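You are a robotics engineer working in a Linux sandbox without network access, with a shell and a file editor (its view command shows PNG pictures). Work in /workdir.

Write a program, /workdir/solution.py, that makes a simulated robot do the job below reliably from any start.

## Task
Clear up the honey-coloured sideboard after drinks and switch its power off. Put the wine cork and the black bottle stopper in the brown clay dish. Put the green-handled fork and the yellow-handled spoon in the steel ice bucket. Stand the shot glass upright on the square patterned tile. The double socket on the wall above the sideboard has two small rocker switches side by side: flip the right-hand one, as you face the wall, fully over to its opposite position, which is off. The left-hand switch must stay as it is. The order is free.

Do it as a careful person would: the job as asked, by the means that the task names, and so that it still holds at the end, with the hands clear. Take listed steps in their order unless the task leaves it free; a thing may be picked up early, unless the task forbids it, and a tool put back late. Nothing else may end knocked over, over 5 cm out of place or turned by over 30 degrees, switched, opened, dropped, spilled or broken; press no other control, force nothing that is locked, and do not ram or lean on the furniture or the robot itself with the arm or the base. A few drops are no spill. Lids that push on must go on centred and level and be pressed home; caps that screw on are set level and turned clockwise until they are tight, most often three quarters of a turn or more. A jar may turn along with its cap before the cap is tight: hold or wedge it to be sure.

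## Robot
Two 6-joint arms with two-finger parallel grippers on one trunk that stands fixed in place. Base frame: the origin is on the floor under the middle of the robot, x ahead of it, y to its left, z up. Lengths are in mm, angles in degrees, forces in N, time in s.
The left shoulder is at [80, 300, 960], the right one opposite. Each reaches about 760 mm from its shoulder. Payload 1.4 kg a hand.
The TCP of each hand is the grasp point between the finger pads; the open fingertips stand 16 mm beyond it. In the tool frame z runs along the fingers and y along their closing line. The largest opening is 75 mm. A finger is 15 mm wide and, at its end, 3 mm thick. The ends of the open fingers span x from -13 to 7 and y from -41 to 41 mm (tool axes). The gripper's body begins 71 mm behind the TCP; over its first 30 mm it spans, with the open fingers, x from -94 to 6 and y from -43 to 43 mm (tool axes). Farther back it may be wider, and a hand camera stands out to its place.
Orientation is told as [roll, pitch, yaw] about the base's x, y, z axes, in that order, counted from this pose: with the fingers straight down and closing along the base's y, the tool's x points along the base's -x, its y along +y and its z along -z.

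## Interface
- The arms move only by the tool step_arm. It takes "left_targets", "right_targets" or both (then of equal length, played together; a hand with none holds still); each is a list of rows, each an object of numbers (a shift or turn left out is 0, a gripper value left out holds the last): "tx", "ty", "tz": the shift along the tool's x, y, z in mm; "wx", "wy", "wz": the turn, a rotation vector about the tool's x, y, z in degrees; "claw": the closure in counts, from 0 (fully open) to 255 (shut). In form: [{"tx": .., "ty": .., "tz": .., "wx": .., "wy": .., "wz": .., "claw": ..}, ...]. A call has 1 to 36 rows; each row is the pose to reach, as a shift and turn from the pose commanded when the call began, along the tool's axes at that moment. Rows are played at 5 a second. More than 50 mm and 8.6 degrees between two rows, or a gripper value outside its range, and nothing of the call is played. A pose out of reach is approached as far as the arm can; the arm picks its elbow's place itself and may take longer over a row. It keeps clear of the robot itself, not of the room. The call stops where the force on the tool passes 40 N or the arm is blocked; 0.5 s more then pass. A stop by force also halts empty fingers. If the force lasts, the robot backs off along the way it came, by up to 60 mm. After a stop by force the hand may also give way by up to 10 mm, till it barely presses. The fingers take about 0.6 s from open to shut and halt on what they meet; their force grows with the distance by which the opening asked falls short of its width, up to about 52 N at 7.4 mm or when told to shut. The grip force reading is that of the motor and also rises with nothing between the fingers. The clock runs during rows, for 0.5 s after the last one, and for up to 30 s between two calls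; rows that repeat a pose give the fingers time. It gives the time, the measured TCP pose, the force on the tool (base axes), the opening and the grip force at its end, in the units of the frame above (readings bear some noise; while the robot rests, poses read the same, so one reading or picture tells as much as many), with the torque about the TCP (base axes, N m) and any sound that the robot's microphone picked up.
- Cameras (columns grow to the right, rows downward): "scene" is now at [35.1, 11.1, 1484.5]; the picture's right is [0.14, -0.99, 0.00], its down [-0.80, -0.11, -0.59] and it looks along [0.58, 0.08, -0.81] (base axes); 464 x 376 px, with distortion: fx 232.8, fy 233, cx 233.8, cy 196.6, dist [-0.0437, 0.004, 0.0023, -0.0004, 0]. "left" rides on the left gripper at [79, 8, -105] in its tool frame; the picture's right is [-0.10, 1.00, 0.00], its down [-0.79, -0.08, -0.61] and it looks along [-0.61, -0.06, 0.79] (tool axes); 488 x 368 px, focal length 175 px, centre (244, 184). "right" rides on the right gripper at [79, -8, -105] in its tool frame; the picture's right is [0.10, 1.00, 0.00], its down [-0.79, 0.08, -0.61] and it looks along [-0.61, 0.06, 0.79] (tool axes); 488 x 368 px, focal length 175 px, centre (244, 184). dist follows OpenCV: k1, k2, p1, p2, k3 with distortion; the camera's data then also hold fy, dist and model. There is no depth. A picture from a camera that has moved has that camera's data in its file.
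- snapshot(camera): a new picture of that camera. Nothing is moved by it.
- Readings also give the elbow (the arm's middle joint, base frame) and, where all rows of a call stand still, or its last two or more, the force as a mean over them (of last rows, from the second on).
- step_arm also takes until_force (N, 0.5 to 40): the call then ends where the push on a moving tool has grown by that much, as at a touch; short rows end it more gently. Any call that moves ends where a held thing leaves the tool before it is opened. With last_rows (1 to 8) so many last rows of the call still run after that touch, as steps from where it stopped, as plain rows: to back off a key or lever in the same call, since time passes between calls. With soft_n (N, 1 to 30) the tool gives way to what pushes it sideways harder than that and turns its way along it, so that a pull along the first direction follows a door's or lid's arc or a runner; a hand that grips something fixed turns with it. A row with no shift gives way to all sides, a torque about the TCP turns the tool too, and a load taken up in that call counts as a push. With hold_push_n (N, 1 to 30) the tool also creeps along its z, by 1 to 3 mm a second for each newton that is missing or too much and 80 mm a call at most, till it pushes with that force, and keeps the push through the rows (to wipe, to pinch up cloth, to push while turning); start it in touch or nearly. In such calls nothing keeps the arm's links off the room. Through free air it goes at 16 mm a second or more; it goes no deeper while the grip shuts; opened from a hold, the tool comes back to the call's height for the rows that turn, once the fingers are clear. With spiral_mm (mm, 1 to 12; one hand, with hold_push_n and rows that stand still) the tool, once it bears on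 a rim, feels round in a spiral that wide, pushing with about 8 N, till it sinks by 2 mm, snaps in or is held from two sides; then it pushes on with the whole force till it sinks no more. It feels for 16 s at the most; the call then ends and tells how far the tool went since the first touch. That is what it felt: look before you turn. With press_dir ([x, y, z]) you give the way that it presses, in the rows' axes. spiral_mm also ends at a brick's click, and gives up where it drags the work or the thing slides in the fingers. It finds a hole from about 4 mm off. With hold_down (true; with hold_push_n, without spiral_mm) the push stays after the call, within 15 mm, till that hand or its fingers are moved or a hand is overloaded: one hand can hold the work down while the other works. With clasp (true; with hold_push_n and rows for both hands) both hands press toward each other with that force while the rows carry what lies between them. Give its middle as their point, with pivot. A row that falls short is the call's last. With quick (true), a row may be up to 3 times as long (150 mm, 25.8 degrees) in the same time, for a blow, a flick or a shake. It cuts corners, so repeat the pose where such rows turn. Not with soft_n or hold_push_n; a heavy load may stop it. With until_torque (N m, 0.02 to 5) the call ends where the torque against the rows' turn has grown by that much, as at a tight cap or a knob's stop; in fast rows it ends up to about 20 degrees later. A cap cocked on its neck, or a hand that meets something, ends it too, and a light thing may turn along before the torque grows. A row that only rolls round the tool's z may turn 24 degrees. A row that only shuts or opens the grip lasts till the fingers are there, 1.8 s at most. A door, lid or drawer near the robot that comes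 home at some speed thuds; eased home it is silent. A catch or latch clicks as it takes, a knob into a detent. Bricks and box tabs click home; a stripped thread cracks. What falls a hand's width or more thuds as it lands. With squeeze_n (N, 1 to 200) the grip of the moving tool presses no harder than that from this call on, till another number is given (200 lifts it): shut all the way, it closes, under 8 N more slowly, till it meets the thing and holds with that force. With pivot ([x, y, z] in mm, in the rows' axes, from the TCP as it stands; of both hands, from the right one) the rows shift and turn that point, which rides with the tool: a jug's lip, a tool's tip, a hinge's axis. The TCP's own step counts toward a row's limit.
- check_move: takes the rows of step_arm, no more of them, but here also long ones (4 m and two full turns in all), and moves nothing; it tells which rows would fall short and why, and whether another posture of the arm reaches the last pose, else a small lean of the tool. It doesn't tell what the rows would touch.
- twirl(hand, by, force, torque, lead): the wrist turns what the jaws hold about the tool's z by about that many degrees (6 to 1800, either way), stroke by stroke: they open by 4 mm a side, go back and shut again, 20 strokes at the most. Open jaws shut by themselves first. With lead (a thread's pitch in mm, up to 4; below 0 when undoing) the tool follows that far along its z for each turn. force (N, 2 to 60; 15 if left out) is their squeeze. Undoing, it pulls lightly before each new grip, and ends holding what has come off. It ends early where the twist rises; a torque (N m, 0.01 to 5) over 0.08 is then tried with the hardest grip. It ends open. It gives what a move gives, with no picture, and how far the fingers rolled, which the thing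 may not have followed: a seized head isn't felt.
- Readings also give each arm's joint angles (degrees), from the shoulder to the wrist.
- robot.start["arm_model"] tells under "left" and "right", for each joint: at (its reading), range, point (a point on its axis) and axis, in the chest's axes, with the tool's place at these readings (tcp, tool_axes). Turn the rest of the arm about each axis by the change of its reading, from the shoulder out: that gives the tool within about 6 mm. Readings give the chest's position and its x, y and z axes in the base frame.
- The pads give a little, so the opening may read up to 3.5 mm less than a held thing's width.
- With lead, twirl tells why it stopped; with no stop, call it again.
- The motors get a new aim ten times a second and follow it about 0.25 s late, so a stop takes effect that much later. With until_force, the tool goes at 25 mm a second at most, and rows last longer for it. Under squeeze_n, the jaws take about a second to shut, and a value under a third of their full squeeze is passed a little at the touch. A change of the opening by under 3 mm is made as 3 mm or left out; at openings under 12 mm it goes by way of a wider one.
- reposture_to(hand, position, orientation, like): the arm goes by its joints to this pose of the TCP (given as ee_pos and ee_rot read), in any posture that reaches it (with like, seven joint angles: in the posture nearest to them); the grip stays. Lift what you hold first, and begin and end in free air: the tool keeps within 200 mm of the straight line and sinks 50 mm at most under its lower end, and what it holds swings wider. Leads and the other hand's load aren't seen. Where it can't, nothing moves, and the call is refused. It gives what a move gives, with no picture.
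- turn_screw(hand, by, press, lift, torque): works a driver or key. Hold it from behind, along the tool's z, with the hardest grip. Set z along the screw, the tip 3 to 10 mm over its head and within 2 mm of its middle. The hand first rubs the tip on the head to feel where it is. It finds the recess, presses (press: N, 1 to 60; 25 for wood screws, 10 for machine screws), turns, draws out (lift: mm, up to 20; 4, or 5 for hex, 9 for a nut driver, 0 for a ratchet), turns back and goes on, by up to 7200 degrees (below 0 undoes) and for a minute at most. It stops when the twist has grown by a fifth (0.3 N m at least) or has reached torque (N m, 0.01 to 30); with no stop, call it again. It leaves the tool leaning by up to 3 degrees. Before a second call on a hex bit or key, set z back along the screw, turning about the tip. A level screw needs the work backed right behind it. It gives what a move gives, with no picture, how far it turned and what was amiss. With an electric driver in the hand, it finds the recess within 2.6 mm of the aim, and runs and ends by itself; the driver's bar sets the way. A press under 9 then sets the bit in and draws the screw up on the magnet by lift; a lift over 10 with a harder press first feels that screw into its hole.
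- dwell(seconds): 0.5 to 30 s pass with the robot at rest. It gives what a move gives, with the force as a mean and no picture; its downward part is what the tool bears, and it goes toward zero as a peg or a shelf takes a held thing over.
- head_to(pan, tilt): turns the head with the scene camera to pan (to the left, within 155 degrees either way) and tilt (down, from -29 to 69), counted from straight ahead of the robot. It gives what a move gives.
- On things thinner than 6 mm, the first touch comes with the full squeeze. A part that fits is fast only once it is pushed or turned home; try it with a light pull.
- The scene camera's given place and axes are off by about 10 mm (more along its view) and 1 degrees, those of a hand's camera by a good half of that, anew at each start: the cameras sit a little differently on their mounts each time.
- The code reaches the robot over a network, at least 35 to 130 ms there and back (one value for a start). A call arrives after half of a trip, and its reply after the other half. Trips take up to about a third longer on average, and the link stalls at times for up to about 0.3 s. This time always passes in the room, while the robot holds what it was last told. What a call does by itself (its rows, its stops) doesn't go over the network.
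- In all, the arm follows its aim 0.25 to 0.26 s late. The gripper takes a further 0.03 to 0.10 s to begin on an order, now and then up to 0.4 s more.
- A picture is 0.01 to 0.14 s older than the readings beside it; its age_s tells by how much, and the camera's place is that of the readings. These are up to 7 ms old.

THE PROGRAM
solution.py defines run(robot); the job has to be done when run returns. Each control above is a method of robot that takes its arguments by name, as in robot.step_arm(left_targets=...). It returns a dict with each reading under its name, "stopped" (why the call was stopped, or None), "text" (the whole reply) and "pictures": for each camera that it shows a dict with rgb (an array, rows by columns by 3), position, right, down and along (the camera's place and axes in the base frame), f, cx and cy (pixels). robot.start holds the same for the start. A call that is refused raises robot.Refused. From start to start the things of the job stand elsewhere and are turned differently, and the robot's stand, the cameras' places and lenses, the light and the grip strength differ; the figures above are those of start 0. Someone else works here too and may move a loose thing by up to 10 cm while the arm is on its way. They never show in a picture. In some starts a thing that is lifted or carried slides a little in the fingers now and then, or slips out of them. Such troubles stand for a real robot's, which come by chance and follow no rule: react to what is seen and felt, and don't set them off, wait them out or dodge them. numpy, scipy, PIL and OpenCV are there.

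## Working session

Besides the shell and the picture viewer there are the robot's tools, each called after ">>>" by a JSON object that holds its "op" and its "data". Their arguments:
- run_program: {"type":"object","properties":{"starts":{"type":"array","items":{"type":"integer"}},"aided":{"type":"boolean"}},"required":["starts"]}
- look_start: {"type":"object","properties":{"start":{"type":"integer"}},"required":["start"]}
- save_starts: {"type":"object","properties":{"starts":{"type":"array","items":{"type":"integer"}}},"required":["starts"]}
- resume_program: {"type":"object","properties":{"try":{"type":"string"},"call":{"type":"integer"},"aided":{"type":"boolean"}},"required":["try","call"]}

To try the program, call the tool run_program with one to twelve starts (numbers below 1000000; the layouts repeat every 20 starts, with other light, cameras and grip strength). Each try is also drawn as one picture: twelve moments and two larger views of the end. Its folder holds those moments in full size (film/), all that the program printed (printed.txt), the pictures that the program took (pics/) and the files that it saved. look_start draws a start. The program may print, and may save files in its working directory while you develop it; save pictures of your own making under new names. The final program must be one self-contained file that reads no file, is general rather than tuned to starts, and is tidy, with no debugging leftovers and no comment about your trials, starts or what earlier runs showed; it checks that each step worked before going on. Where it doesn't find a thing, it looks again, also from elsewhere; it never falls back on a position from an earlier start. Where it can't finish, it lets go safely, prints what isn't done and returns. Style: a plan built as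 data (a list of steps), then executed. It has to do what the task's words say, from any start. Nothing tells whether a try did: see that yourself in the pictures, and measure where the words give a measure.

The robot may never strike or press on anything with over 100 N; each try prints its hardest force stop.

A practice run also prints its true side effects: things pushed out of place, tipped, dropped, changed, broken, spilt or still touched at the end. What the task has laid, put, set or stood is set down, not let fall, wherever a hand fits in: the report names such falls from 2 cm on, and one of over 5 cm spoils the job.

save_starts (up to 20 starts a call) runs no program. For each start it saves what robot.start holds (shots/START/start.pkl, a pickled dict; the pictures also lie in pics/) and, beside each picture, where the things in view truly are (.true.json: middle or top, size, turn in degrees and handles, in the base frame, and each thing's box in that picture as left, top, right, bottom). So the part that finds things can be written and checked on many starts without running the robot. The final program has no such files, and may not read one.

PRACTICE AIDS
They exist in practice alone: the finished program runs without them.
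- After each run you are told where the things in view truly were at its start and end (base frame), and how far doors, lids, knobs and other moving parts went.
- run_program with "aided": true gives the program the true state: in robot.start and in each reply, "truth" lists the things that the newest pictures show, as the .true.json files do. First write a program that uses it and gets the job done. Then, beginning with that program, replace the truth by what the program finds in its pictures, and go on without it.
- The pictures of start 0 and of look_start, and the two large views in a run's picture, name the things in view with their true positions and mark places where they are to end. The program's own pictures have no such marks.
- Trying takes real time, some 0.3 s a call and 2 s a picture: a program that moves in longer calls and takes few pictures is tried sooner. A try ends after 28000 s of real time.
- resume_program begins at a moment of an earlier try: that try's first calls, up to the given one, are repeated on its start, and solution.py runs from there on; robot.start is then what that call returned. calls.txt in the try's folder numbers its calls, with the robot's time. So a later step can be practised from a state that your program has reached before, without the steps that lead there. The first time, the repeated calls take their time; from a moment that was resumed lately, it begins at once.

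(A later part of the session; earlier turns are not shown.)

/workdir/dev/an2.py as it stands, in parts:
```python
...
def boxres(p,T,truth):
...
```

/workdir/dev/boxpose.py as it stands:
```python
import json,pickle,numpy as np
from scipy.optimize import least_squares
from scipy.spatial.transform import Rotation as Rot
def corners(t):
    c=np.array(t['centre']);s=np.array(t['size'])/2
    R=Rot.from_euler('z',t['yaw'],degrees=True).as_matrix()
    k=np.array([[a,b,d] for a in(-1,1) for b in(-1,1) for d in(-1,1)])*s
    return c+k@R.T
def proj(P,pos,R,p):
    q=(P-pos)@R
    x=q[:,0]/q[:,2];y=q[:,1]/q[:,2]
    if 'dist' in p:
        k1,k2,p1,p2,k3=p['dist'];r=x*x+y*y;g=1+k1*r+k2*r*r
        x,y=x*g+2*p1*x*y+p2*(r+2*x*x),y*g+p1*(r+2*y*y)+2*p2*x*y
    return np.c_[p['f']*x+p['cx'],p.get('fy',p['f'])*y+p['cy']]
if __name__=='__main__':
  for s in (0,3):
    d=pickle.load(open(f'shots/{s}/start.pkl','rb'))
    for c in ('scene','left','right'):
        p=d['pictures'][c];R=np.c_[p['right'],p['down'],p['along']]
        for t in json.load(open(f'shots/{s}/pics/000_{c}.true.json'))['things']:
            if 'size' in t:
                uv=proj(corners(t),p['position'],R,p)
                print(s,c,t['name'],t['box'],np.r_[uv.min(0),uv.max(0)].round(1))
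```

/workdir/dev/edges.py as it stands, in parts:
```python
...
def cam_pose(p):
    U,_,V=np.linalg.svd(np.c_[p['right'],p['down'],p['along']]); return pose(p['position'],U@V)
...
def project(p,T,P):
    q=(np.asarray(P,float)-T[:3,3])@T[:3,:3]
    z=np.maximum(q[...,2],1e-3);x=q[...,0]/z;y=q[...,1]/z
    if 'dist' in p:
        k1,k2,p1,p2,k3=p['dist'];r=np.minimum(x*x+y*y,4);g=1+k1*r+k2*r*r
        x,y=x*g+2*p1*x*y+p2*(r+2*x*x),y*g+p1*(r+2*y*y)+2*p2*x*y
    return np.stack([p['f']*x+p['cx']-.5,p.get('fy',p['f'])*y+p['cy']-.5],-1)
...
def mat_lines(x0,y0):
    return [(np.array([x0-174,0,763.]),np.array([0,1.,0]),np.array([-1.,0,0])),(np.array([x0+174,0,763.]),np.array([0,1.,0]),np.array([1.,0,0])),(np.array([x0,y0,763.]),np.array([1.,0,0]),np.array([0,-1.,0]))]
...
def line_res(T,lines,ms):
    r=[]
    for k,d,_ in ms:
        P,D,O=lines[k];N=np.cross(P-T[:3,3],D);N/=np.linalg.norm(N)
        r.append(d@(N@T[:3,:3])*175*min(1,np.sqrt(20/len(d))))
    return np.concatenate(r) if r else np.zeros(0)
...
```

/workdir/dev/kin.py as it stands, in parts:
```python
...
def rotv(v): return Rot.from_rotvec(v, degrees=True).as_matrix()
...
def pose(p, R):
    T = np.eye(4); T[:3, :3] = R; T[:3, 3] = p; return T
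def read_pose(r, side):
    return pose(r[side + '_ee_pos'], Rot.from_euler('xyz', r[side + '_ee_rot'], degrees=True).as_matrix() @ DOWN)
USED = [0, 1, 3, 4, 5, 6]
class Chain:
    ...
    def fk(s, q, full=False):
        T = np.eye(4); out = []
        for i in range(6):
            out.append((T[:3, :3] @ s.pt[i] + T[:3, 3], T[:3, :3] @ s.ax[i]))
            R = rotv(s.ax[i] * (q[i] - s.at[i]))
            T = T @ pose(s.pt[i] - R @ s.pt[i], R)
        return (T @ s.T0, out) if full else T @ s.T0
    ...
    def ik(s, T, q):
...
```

```bash
cd /workdir; cat > dev/an3.py <<'E'
import sys,pickle,cv2; sys.path.insert(0,'/workdir/dev')
from an2 import *
np.set_printoptions(precision=2,suppress=True,linewidth=200)
def grav(ch,q):
    T,js=ch.fk(q,True)
    pts=[(1,(js[1][0]+js[2][0])/2,1.2),(2,(js[2][0]+js[3][0])/2,1.0),(3,js[4][0],0.45),(4,js[5][0],0.4),(5,T[:3,3]+T[:3,:3]@[-43,0,-90],0.7)]
    return np.array([sum(m*9.81e-3*np.cross(P-js[j][0],[0,0,-1])@js[j][1] for k,P,m in pts if k>=j) for j in range(6)])
def fitarm(L,s,use,verbose=False):
    ch=Chain(L['start'],s);mat=[t for t in L['start']['truth'] if 'protector' in t['name']][0]['centre'];lines=mat_lines(mat[0],mat[1]-595)
    E=[];prev=None
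    for e in L['log']:
        if e['cam']!=s: continue
        q=np.array(e['r'][s+'_joint angles'])[USED];T=read_pose(e['r'],s);q=ch.ik(T,q)
        e['qq']=q;e['g']=grav(ch,q);e['M']=np.linalg.inv(T)@cam_pose(e['pic'])
        if prev is None: e['dir']=q*0
        else: e['dir']=np.where(np.abs(q-prev['qq'])>1,np.sign(q-prev['qq']),prev['dir'])
        prev=e;E.append(e)
    sig=np.r_[[3]*6,[.5*('flex' in use)+1e-6]*6,[1*('back' in use)+1e-6]*6,[5]*3,[.6]*3,[1*('sign' in use)+1e-6]*6,[3*('base' in use)+1e-6]*3,[.5*('base' in use)+1e-6]*3]
    def cam(x,e):
        x=x*sig
        return pose(x[30:33],rotv(x[33:36]))@ch.fk(e['qq']+x[:6]+x[6:12]*e['g']+x[12:18]*e['dir']+x[24:30]*np.tanh(e['g']/.1))@e['M']@pose(x[18:21],rotv(x[21:24]))
    def res(x): return np.concatenate([np.r_[line_res(cam(x,e),lines,e['ms']),boxres(e['pic'],cam(x,e),e['truth'])*.5] for e in E]+[x*.5])
    x=np.zeros(len(sig))
    for fs in (10,2,.7): x=least_squares(res,x,loss='cauchy',f_scale=fs,max_nfev=8).x
    r=np.concatenate([np.concatenate([(line_res(cam(x,e),lines,[m])/min(1,np.sqrt(20/len(m[1]))))[::10] for m in e['ms']]) for e in E if e['ms']])
    y=x*sig
    print(s,use,'med|r|',np.median(np.abs(r)).round(2),'p90',np.percentile(np.abs(r),90).round(2),'off',y[:6],'mount',y[18:24])
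    for n,a in(('flex',6),('back',12),('sign',24),('base',30)):
        if n in use: print('     ',n,y[a:a+6])
    return y,E
if __name__=='__main__':
  for run in sys.argv[1:]:
    L=pickle.load(open(f'runs/{run}/log2.pkl','rb'))
    for s in('left','right'):
        for use in ((),('flex','back','sign')) if run!=sys.argv[1] else ((),('flex',),('flex','back'),('flex','back','sign','base')): fitarm(L,s,use)
E
time python3 dev/an3.py 003_start4 003_start13
```

```text
left () med|r| 0.39 p90 1.14 off [-1.    1.95 -1.36  1.5  -0.71 -6.27] mount [ 0.35  6.47 -3.23 -0.14 -0.02  0.01]
left ('flex',) med|r| 0.31 p90 0.9 off [-1.    4.64 -5.55  2.62 -0.65 -6.36] mount [-0.02  6.65 -7.97 -0.5   0.02  0.01]
      flex [-0.   -0.13  0.44 -0.65 -1.85  0.17]
left ('flex', 'back') med|r| 0.33 p90 0.78 off [-0.88  3.8  -4.91  2.89 -0.59 -6.36] mount [ 0.    2.94 -3.44 -0.48  0.05 -0.09]
      flex [-0.   -0.11  0.3  -0.06 -1.03  0.1 ]
      back [-0.1   0.1   0.06 -0.05 -0.02 -0.07]
left ('flex', 'back', 'sign', 'base') med|r| 0.08 p90 0.25 off [-0.09  0.08  0.19  0.87 -0.43 -5.23] mount [-1.06  2.14  0.4  -0.18  0.06  0.2 ]
      flex [-0.    0.05  0.07  0.24  0.22  0.02]
      back [-0.09 -0.03 -0.01 -0.02 -0.06 -0.02]
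      sign [-0.    0.01  0.02  0.65  0.04  1.02]
      base [22.52 -2.01 -0.34 -0.1  -0.8  -0.16]
right () med|r| 0.5 p90 1.22 off [-0.23  1.69 -1.53  0.78  0.82  2.72] mount [  2.06   4.26 -24.47   0.43  -0.23  -0.2 ]
right ('flex',) med|r| 0.46 p90 1.15 off [-0.16  3.17 -4.74  1.34  0.93  2.68] mount [  1.89   5.41 -27.54   0.25  -0.2   -0.12]
      flex [-0.   -0.07  0.45 -0.69 -1.62  0.1 ]
right ('flex', 'back') med|r| 0.35 p90 0.76 off [-0.06  3.57 -3.96  1.81  1.11  2.91] mount [  1.72   2.56 -27.26  -0.03  -0.2   -0.17]
      flex [-0.   -0.07  0.14 -0.16 -2.59 -0.01]
      back [-0.2   0.14  0.12 -0.02 -0.06  0.  ]
right ('flex', 'back', 'sign', 'base') med|r| 0.1 p90 0.3 off [0.09 0.2  0.01 0.14 0.99 3.03] mount [  0.51   0.3  -17.87   0.4   -0.11  -0.01]
      flex [-0.    0.07  0.05  0.34  0.18  0.  ]
      back [-0.12 -0.04  0.01 -0.03 -0.06 -0.01]
      sign [-0.    0.02  0.    0.3   0.13  0.19]
      base [24.48  0.96 -1.15  0.09 -1.33  0.13]
left () med|r| 0.54 p90 1.65 off [-1.23  2.73 -1.29  1.41 -0.83 -1.1 ] mount [ 0.67 14.44  2.98  0.67 -0.23 -0.37]
left ('flex', 'back', 'sign') med|r| 0.26 p90 0.73 off [-1.05  3.09 -2.64 -5.14 -0.74 -0.78] mount [ 0.46  9.85  4.55  0.23 -0.26 -0.21]
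      flex [-0.   -0.07  0.14  0.18  0.11  0.02]
      back [-0.21  0.04  0.02 -0.06 -0.09 -0.1 ]
      sign [ 0.    0.23 -0.21  7.31 -0.2   1.63]
right () med|r| 0.81 p90 2.2 off [-0.96  3.49 -3.16  3.27  0.6  -0.73] mount [ 6.99  9.54 -1.09  0.47 -0.13 -0.23]
right ('flex', 'back', 'sign') med|r| 0.52 p90 1.71 off [ -0.73  10.32 -11.49  12.38   1.2   -0.23] mount [  7.34  13.03 -17.64  -0.4   -0.05  -0.18]
      flex [ 0.   -0.27  0.71 -1.62  9.2   0.01]
      back [-0.14 -0.04  0.07  0.05  0.08  0.1 ]
      sign [ 0.    0.17 -0.15 -6.55 -1.5   5.67]
real	1m0.269s
user	1m19.112s
sys	0m0.384s
```

```bash
cd /workdir; cat > dev/an4.py <<'E'
import sys,pickle,cv2; sys.path.insert(0,'/workdir/dev')
from an2 import *
from an3 import grav
np.set_printoptions(precision=2,suppress=True,linewidth=200)
def fkb(ch,q,dl):
    n=len(q);R=np.tile(np.eye(3),(n,1,1));t=np.zeros((n,3))
    for i in range(6):
        Ri=rotv(np.outer(q[:,i]-ch.at[i],ch.ax[i]))
        t=t+np.einsum('nij,nj->ni',R,ch.pt[i]-Ri@ch.pt[i]);R=R@Ri
        if i in(1,2,3):
            u=ch.pt[i+1]-ch.pt[i] if i<3 else ch.T0[:3,2];t=t+R@(u/np.linalg.norm(u)*dl[i-1])
    T=np.tile(np.eye(4),(n,1,1));T[:,:3,:3]=R;T[:,:3,3]=t
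    return T@ch.T0
def two(d):
    c=d.mean(0);U,S,V=np.linalg.svd(d-c,full_matrices=False);s=S[0]/np.sqrt(len(d))
    return [c+V[0]*s,c-V[0]*s]
def prep(L,s):
    ch=Chain(L['start'],s);mat=[t for t in L['start']['truth'] if 'protector' in t['name']][0]['centre'];lines=mat_lines(mat[0],mat[1]-595)
    E=[];prev=None;rows=[]
    for e in L['log']:
        if e['cam']!=s: continue
        q=np.array(e['r'][s+'_joint angles'])[USED];T=read_pose(e['r'],s);q=ch.ik(T,q)
        e['qq']=q;e['g']=grav(ch,q);e['M']=np.linalg.inv(T)@cam_pose(e['pic'])
        e['dir']=q*0 if prev is None else np.where(np.abs(q-prev['qq'])>1,np.sign(q-prev['qq']),prev['dir'])
        for k,d,_ in e['ms']:
            for r in two(d): rows.append((len(E),k,r))
        prev=e;E.append(e)
    return dict(ch=ch,q=np.array([e['qq'] for e in E]),g=np.array([e['g'] for e in E]),dir=np.array([e['dir'] for e in E]),M=np.mean([e['M'] for e in E],0),
      i=np.array([r[0] for r in rows]),k=np.array([r[1] for r in rows]),d=np.array([r[2] for r in rows]),lines=lines,E=E)
BL=dict(off=[3]*6,mt=[4]*3,mr=[.5]*3,flex=[.3]*6,back=[.3]*6,sign=[.5]*6,bt=[5]*3,br=[.5]*3,dl=[3]*3,mat=[3]*3,f=[.01])
def cams(D,P):
    z=lambda n:P.get(n,np.zeros(len(BL[n])))
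    T=fkb(D['ch'],D['q']+z('off')+z('flex')*D['g']+z('back')*D['dir']+z('sign')*np.tanh(D['g']/.05),z('dl'))
    c=D['ch'].pt[0];Rb=rotv(z('br'))
    return pose(c-Rb@c+z('bt'),Rb)@T@D['M']@pose(z('mt'),rotv(z('mr')))
def resid(D,P):
    C=cams(D,P)[D['i']];m=P.get('mat',np.zeros(3))
    Pn=np.array([l[0]+l[2]*m[k] for k,l in enumerate(D['lines'])])[D['k']];Dn=np.array([l[1] for l in D['lines']])[D['k']]
    N=np.cross(Pn-C[:,:3,3],Dn);N/=np.linalg.norm(N,axis=1)[:,None]
    d=D['d']*[1,1,1+P.get('f',[0])[0]]
    return 175*np.einsum('ni,nij,nj->n',N,C[:,:3,:3],d)
def fit(Ds,own,shared):
    idx={};n=0
    for k in shared: idx[k]=slice(n,n+len(BL[k]));n+=len(BL[k])
    for j in range(len(Ds)):
        for k in own: idx[j,k]=slice(n,n+len(BL[k]));n+=len(BL[k])
    def P(x,j):
        p={k:x[idx[k]]*BL[k] for k in shared}
        for k in own: p[k]=p.get(k,0)+x[idx[j,k]]*BL[k]
        return p
    f=lambda x:np.concatenate([resid(D,P(x,j)) for j,D in enumerate(Ds)]+[x*.15])
    x=np.zeros(n)
    for fs in(10,2,.4): x=least_squares(f,x,loss='cauchy',f_scale=fs,max_nfev=7).x
    r=np.abs(f(x)[:-n]);print(own,shared,'med %.3f p90 %.3f'%(np.median(r),np.percentile(r,90)),'n>2:',(r>2).sum(),'of',len(r))
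    print('    ',{k:(x[idx[k]]*BL[k]).round(2).tolist() for k in shared})
    return [P(x,j) for j in range(len(Ds))]
if __name__=='__main__':
  Ds=[prep(pickle.load(open(f'runs/003_start{r}/log2.pkl','rb')),s) for r in(1,4,9,13) for s in('left','right')]
  fit(Ds,['off','mt','mr'],['flex','back','sign','mat','f','dl'])
  fit(Ds,['off','mt','mr'],['flex','back','sign','mat','f','dl','bt','br'])
  Ps=fit(Ds,['off','mt','mr','bt'],['flex','back','sign','mat'])
  for p in Ps: print({k:p[k].round(1).tolist() for k in('off','mt','mr','bt')})
  Ps=fit(Ds,['off','mt','mr','bt','br','dl'],['flex','back','sign','mat'])
  for p in Ps: print({k:p[k].round(1).tolist() for k in('off','mt','mr','bt','br','dl')})
E
time python3 dev/an4.py
```

```text
['off', 'mt', 'mr'] ['flex', 'back', 'sign', 'mat', 'f', 'dl'] med 0.244 p90 1.141 n>2: 30 of 938
     {'flex': [0.0, 0.05, 0.13, 0.03, 0.66, 0.01], 'back': [-0.15, 0.01, 0.02, 0.02, -0.04, -0.0], 'sign': [0.0, -0.02, -0.07, 0.19, 0.04, 1.0], 'mat': [11.19, -12.74, -0.0], 'f': [-0.0], 'dl': [0.1, -1.38, -2.07]}
['off', 'mt', 'mr'] ['flex', 'back', 'sign', 'mat', 'f', 'dl', 'bt', 'br'] med 0.222 p90 1.094 n>2: 23 of 938
     {'flex': [0.0, 0.01, 0.11, -0.01, 1.36, 0.02], 'back': [-0.14, 0.01, 0.01, 0.0, -0.04, -0.04], 'sign': [0.0, 0.19, -0.19, 0.52, 0.01, 1.31], 'mat': [1.47, -0.4, -0.09], 'f': [-0.0], 'dl': [-0.77, -0.77, -3.3], 'bt': [5.25, -0.26, -2.59], 'br': [-0.13, -1.01, -0.05]}
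['off', 'mt', 'mr', 'bt'] ['flex', 'back', 'sign', 'mat'] med 0.138 p90 0.415 n>2: 13 of 938
     {'flex': [0.0, 0.08, 0.03, 0.24, 0.29, 0.01], 'back': [-0.14, -0.03, 0.0, -0.0, -0.04, -0.01], 'sign': [0.0, -0.12, 0.03, 0.44, 0.06, 0.31], 'mat': [3.52, -5.08, 0.18]}
{'off': [0.4, -0.9, 0.7, -1.2, 1.3, 3.1], 'mt': [1.9, 5.7, 5.7], 'mr': [0.2, -0.1, -0.2], 'bt': [-1.0, 1.3, 2.9]}
{'off': [-0.7, 0.1, -0.4, -1.2, -2.2, -2.5], 'mt': [1.3, -1.5, -2.1], 'mr': [-0.6, 0.5, 0.2], 'bt': [-4.4, -0.6, 3.2]}
{'off': [0.2, -1.0, 0.7, 1.3, -0.5, -5.2], 'mt': [-1.2, 2.1, -0.6], 'mr': [-0.3, 0.1, 0.2], 'bt': [10.4, -0.8, -0.3]}
{'off': [0.1, -0.0, -0.1, 0.2, 1.0, 2.9], 'mt': [0.8, 0.4, -20.4], 'mr': [0.1, -0.1, -0.0], 'bt': [3.5, 0.3, 3.9]}
{'off': [-0.2, -0.8, 0.3, -1.9, -0.4, -1.6], 'mt': [1.6, 3.7, -2.0], 'mr': [0.7, 0.1, 0.1], 'bt': [-6.1, -0.2, 1.9]}
{'off': [-0.5, -0.4, -0.2, 6.7, -1.8, 0.8], 'mt': [1.3, -0.6, 10.0], 'mr': [0.2, -0.3, -0.3], 'bt': [27.9, -3.3, -3.8]}
{'off': [-0.1, -0.9, 0.1, 2.6, -0.8, 0.1], 'mt': [-1.3, 6.4, 9.7], 'mr': [0.1, -0.0, 0.0], 'bt': [11.7, 1.5, -3.5]}
{'off': [0.2, -0.2, -0.1, 3.3, 1.4, 0.5], 'mt': [4.6, 3.0, 1.9], 'mr': [-0.2, 0.2, -0.0], 'bt': [15.1, 2.2, -0.0]}
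['off', 'mt', 'mr', 'bt', 'br', 'dl'] ['flex', 'back', 'sign', 'mat'] med 0.091 p90 0.289 n>2: 6 of 938
     {'flex': [0.0, 0.04, 0.02, 0.28, 0.24, 0.01], 'back': [-0.14, -0.03, 0.0, -0.0, -0.04, -0.01], 'sign': [-0.0, 0.11, -0.09, 0.83, 0.08, 0.29], 'mat': [2.74, -1.01, 0.72]}
{'off': [0.5, -0.1, 0.4, -1.6, 1.4, 3.1], 'mt': [2.2, 5.2, 4.8], 'mr': [0.2, -0.1, -0.3], 'bt': [-3.3, 2.1, 2.7], 'br': [0.0, -0.6, -0.0], 'dl': [0.5, 0.6, 1.3]}
{'off': [-0.8, 0.3, -0.4, -1.8, -2.4, -2.5], 'mt': [1.2, -2.4, -2.1], 'mr': [-0.6, 0.5, 0.2], 'bt': [-6.6, -0.9, 2.1], 'br': [-0.4, -0.7, -0.0], 'dl': [-0.3, -0.6, 0.7]}
{'off': [0.1, 0.2, 0.2, 0.9, -0.4, -5.2], 'mt': [-1.0, 0.7, 2.0], 'mr': [-0.2, 0.1, 0.2], 'bt': [7.5, -0.4, -0.0], 'br': [-0.0, -0.8, -0.0], 'dl': [0.6, -0.4, -1.7]}
{'off': [0.2, 0.5, 0.1, -0.4, 0.9, 3.0], 'mt': [0.5, 0.8, -19.6], 'mr': [0.4, -0.1, -0.0], 'bt': [-0.1, -1.3, 0.0], 'br': [-0.0, -1.2, 0.0], 'dl': [0.6, 0.9, -0.0]}
{'off': [-0.2, 0.1, -0.1, -2.1, -0.5, -1.5], 'mt': [1.7, 3.4, -2.8], 'mr': [0.7, 0.2, 0.1], 'bt': [-8.6, 0.6, 1.4], 'br': [0.2, -0.8, 0.0], 'dl': [0.6, 0.9, 1.3]}
{'off': [-0.7, 2.5, -4.3, 8.4, -1.7, 0.6], 'mt': [0.3, -5.3, 17.1], 'mr': [0.3, -0.3, -0.2], 'bt': [24.9, -2.5, -1.4], 'br': [0.4, -0.8, -0.0], 'dl': [-8.3, -3.9, -7.4]}
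{'off': [0.0, 0.1, 0.1, 2.0, -0.8, 0.2], 'mt': [-1.3, 5.0, 10.4], 'mr': [0.0, -0.0, 0.0], 'bt': [9.5, 4.3, -1.6], 'br': [-0.1, -0.7, -0.0], 'dl': [1.2, 1.0, 0.0]}
{'off': [0.3, 0.8, -0.3, 2.9, 1.4, 0.5], 'mt': [4.7, 2.5, 2.9], 'mr': [-0.2, 0.1, -0.0], 'bt': [12.4, 0.5, -1.9], 'br': [0.1, -1.2, 0.0], 'dl': [0.4, 0.3, 0.4]}
real	0m20.105s
user	0m26.622s
sys	0m0.290s
```

```bash
cd /workdir; cat > dev/an5.py <<'E'
import an4
from an4 import *
BL.update(oo=[3]*3,off=[.5]*6,tr=[3]*3,wr=[3]*3,tt=[3]*3,oflex=[1]*3,osign=[1]*3)
def cams(D,P):
    z=lambda n:P.get(n,np.zeros(len(BL[n])))
    q=D['q']+z('off')+z('flex')*D['g']+z('back')*D['dir']+z('sign')*np.tanh(D['g']/.05)
    T=fkb(D['ch'],q,z('dl'))
    T[:,:3,:3]=rotv(z('wr'))@fkb(D['ch'],q+np.r_[0,0,0,z('oo')]+np.r_[0,0,0,z('oflex')]*D['g']+np.r_[0,0,0,z('osign')]*np.tanh(D['g']/.05),z('dl'))[:,:3,:3]@rotv(z('tr'))
    c=D['ch'].pt[0];Rb=rotv(z('br'))
    return pose(c-Rb@c+z('bt'),Rb)@T@D['M']@pose(z('mt'),rotv(z('mr')))
an4.cams=cams
Ds=[prep(pickle.load(open(f'runs/003_start{r}/log2.pkl','rb')),s) for r in(1,4,9,13) for s in('left','right')]
fit(Ds,['off','mt','mr','tr'],['flex','back','sign','mat','bt','br'])
fit(Ds,['off','mt','mr','wr'],['flex','back','sign','mat','bt','br'])
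Ps=fit(Ds,['off','mt','mr','oo'],['flex','back','sign','mat','bt','br','oflex','osign'])
for p in Ps: print({k:p[k].round(1).tolist() for k in('off','mt','mr','oo')})
E
time python3 dev/an5.py; python3 - <<'E'
import pickle,cv2,numpy as np
ims=[]
for r in (4,9):
    L=pickle.load(open(f'/workdir/runs/003_start{r}/log.pkl','rb'))
    E=[e for e in L['log'] if e['cam']=='right']
    ims.append(np.hstack([e['pic']['rgb'][...,::-1] for e in (E[1],E[-2],E[-1])]))
cv2.imwrite('/workdir/view/a.png',np.vstack(ims))
E
```

```text
['off', 'mt', 'mr', 'tr'] ['flex', 'back', 'sign', 'mat', 'bt', 'br'] med 0.238 p90 1.075 n>2: 26 of 938
     {'flex': [0.0, 0.03, 0.09, 0.07, 0.97, 0.02], 'back': [-0.14, 0.01, 0.01, 0.01, -0.04, -0.03], 'sign': [0.0, 0.31, -0.23, 0.6, 0.01, 1.25], 'mat': [1.6, -0.29, -0.11], 'bt': [5.39, -0.31, -2.72], 'br': [-0.09, -0.99, -0.22]}
['off', 'mt', 'mr', 'wr'] ['flex', 'back', 'sign', 'mat', 'bt', 'br'] med 0.220 p90 0.992 n>2: 19 of 938
     {'flex': [0.0, 0.04, -0.05, 0.2, 1.3, 0.01], 'back': [-0.15, 0.01, 0.03, 0.03, -0.04, -0.04], 'sign': [0.0, 0.35, 0.26, 0.71, -0.02, 0.51], 'mat': [1.56, -0.28, -0.03], 'bt': [5.15, -0.09, -2.78], 'br': [-0.09, -0.84, -0.18]}
['off', 'mt', 'mr', 'oo'] ['flex', 'back', 'sign', 'mat', 'bt', 'br', 'oflex', 'osign'] med 0.179 p90 0.913 n>2: 24 of 938
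     {'flex': [0.0, 0.04, 0.09, -0.12, -0.08, 0.0], 'back': [-0.14, -0.0, 0.0, -0.01, -0.04, -0.02], 'sign': [-0.0, 0.2, -0.33, 1.01, -0.06, 0.22], 'mat': [0.87, -0.76, 0.05], 'bt': [5.15, 0.14, -3.42], 'br': [-0.11, -0.81, -0.2], 'oflex': [0.38, 0.96, 0.02], 'osign': [-1.08, 0.11, 0.37]}
{'off': [0.8, -1.2, 0.9, -0.5, 1.9, 0.2], 'mt': [-0.9, 7.7, 5.7], 'mr': [0.4, -0.0, -0.1], 'oo': [-0.1, -0.3, 3.4]}
{'off': [0.3, -0.2, -0.2, 0.5, -1.5, 0.0], 'mt': [-0.8, -0.5, -3.0], 'mr': [-0.8, 0.5, 0.3], 'oo': [-1.2, -0.2, -1.9]}
{'off': [-0.4, 0.2, -0.0, 0.1, -0.2, -0.1], 'mt': [2.8, 3.3, -1.8], 'mr': [-0.2, 0.1, 0.1], 'oo': [1.6, -0.4, -5.4]}
{'off': [0.4, -0.2, 0.0, -0.0, 0.9, 0.1], 'mt': [2.4, 2.7, -21.2], 'mr': [0.3, -0.1, -0.0], 'oo': [0.6, 0.1, 2.9]}
{'off': [0.2, -0.6, -0.3, 0.1, -1.7, -0.0], 'mt': [1.5, 3.8, -3.0], 'mr': [0.6, 0.3, 0.2], 'oo': [-0.4, 1.8, -1.1]}
{'off': [-1.0, 3.4, -5.0, 5.2, -1.6, 0.1], 'mt': [3.2, -0.5, 9.3], 'mr': [0.3, -0.3, -0.3], 'oo': [4.0, 0.1, 0.4]}
{'off': [-0.7, 0.5, 0.5, -0.1, -0.3, 0.1], 'mt': [-0.4, 9.0, 6.4], 'mr': [0.2, -0.1, -0.1], 'oo': [1.9, -0.5, -0.2]}
{'off': [-0.3, 0.8, -0.8, 0.8, 0.8, 0.2], 'mt': [5.0, 2.0, 1.5], 'mr': [-0.3, 0.1, -0.0], 'oo': [3.1, 0.0, -0.3]}
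real	0m24.121s
user	0m28.978s
sys	0m0.248s
```

View /workdir/view/a.png

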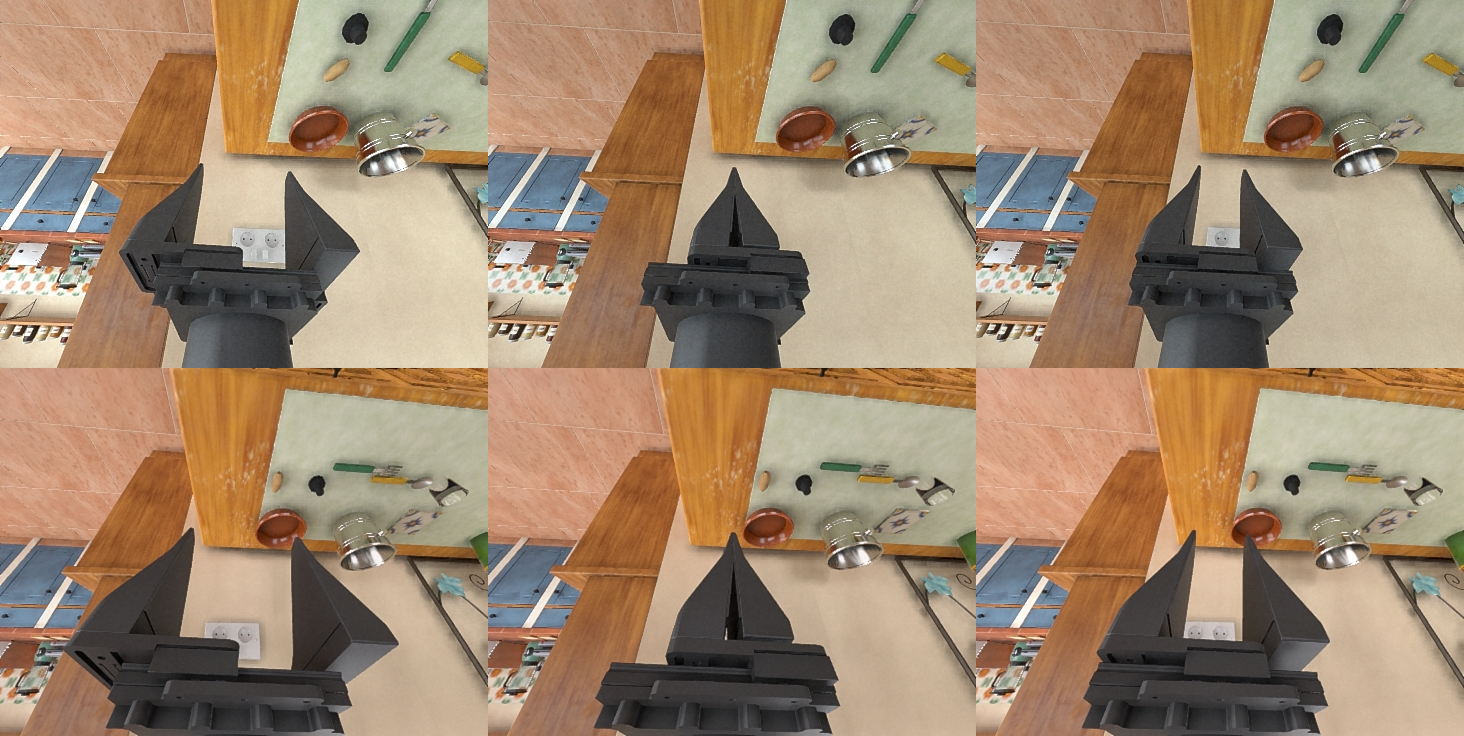

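```bash
cd /workdir
python3 - <<'E'
import pickle,cv2,numpy as np
L=pickle.load(open('/workdir/runs/003_start4/log.pkl','rb'))
E=[e for e in L['log'] if e['cam']=='right']
a=cv2.resize(E[1]['pic']['rgb'][150:368,100:380,::-1],None,fx=3,fy=3,interpolation=cv2.INTER_CUBIC)
b=cv2.resize(E[-2]['pic']['rgb'][150:368,100:380,::-1],None,fx=3,fy=3,interpolation=cv2.INTER_CUBIC)
top=np.hstack([a,b]); top=(255*(top/255.)**.6).astype(np.uint8)
import sys; sys.path.insert(0,'/workdir/dev')
from edges import *
ims=[]
for e in [e for e in L['log'] if e['cam']=='scene'][1:]:
    T=read_pose(e['r'],e['side']);u,v=project(e['pic'],cam_pose(e['pic']),T[:3,3]+T[:3,:3]@[-20,0,-90]).astype(int)
    im=cv2.copyMakeBorder(e['pic']['rgb'][...,::-1],70,70,70,70,0)[v:v+140,u:u+140]
    ims.append(cv2.resize((255*(im/255.)**.7).astype(np.uint8),(420,420),interpolation=cv2.INTER_CUBIC))
cv2.imwrite('/workdir/view/a.png',np.vstack([top,np.hstack(ims[:4]),np.hstack(ims[4:8])]))
E
```

```text
(no output)
```

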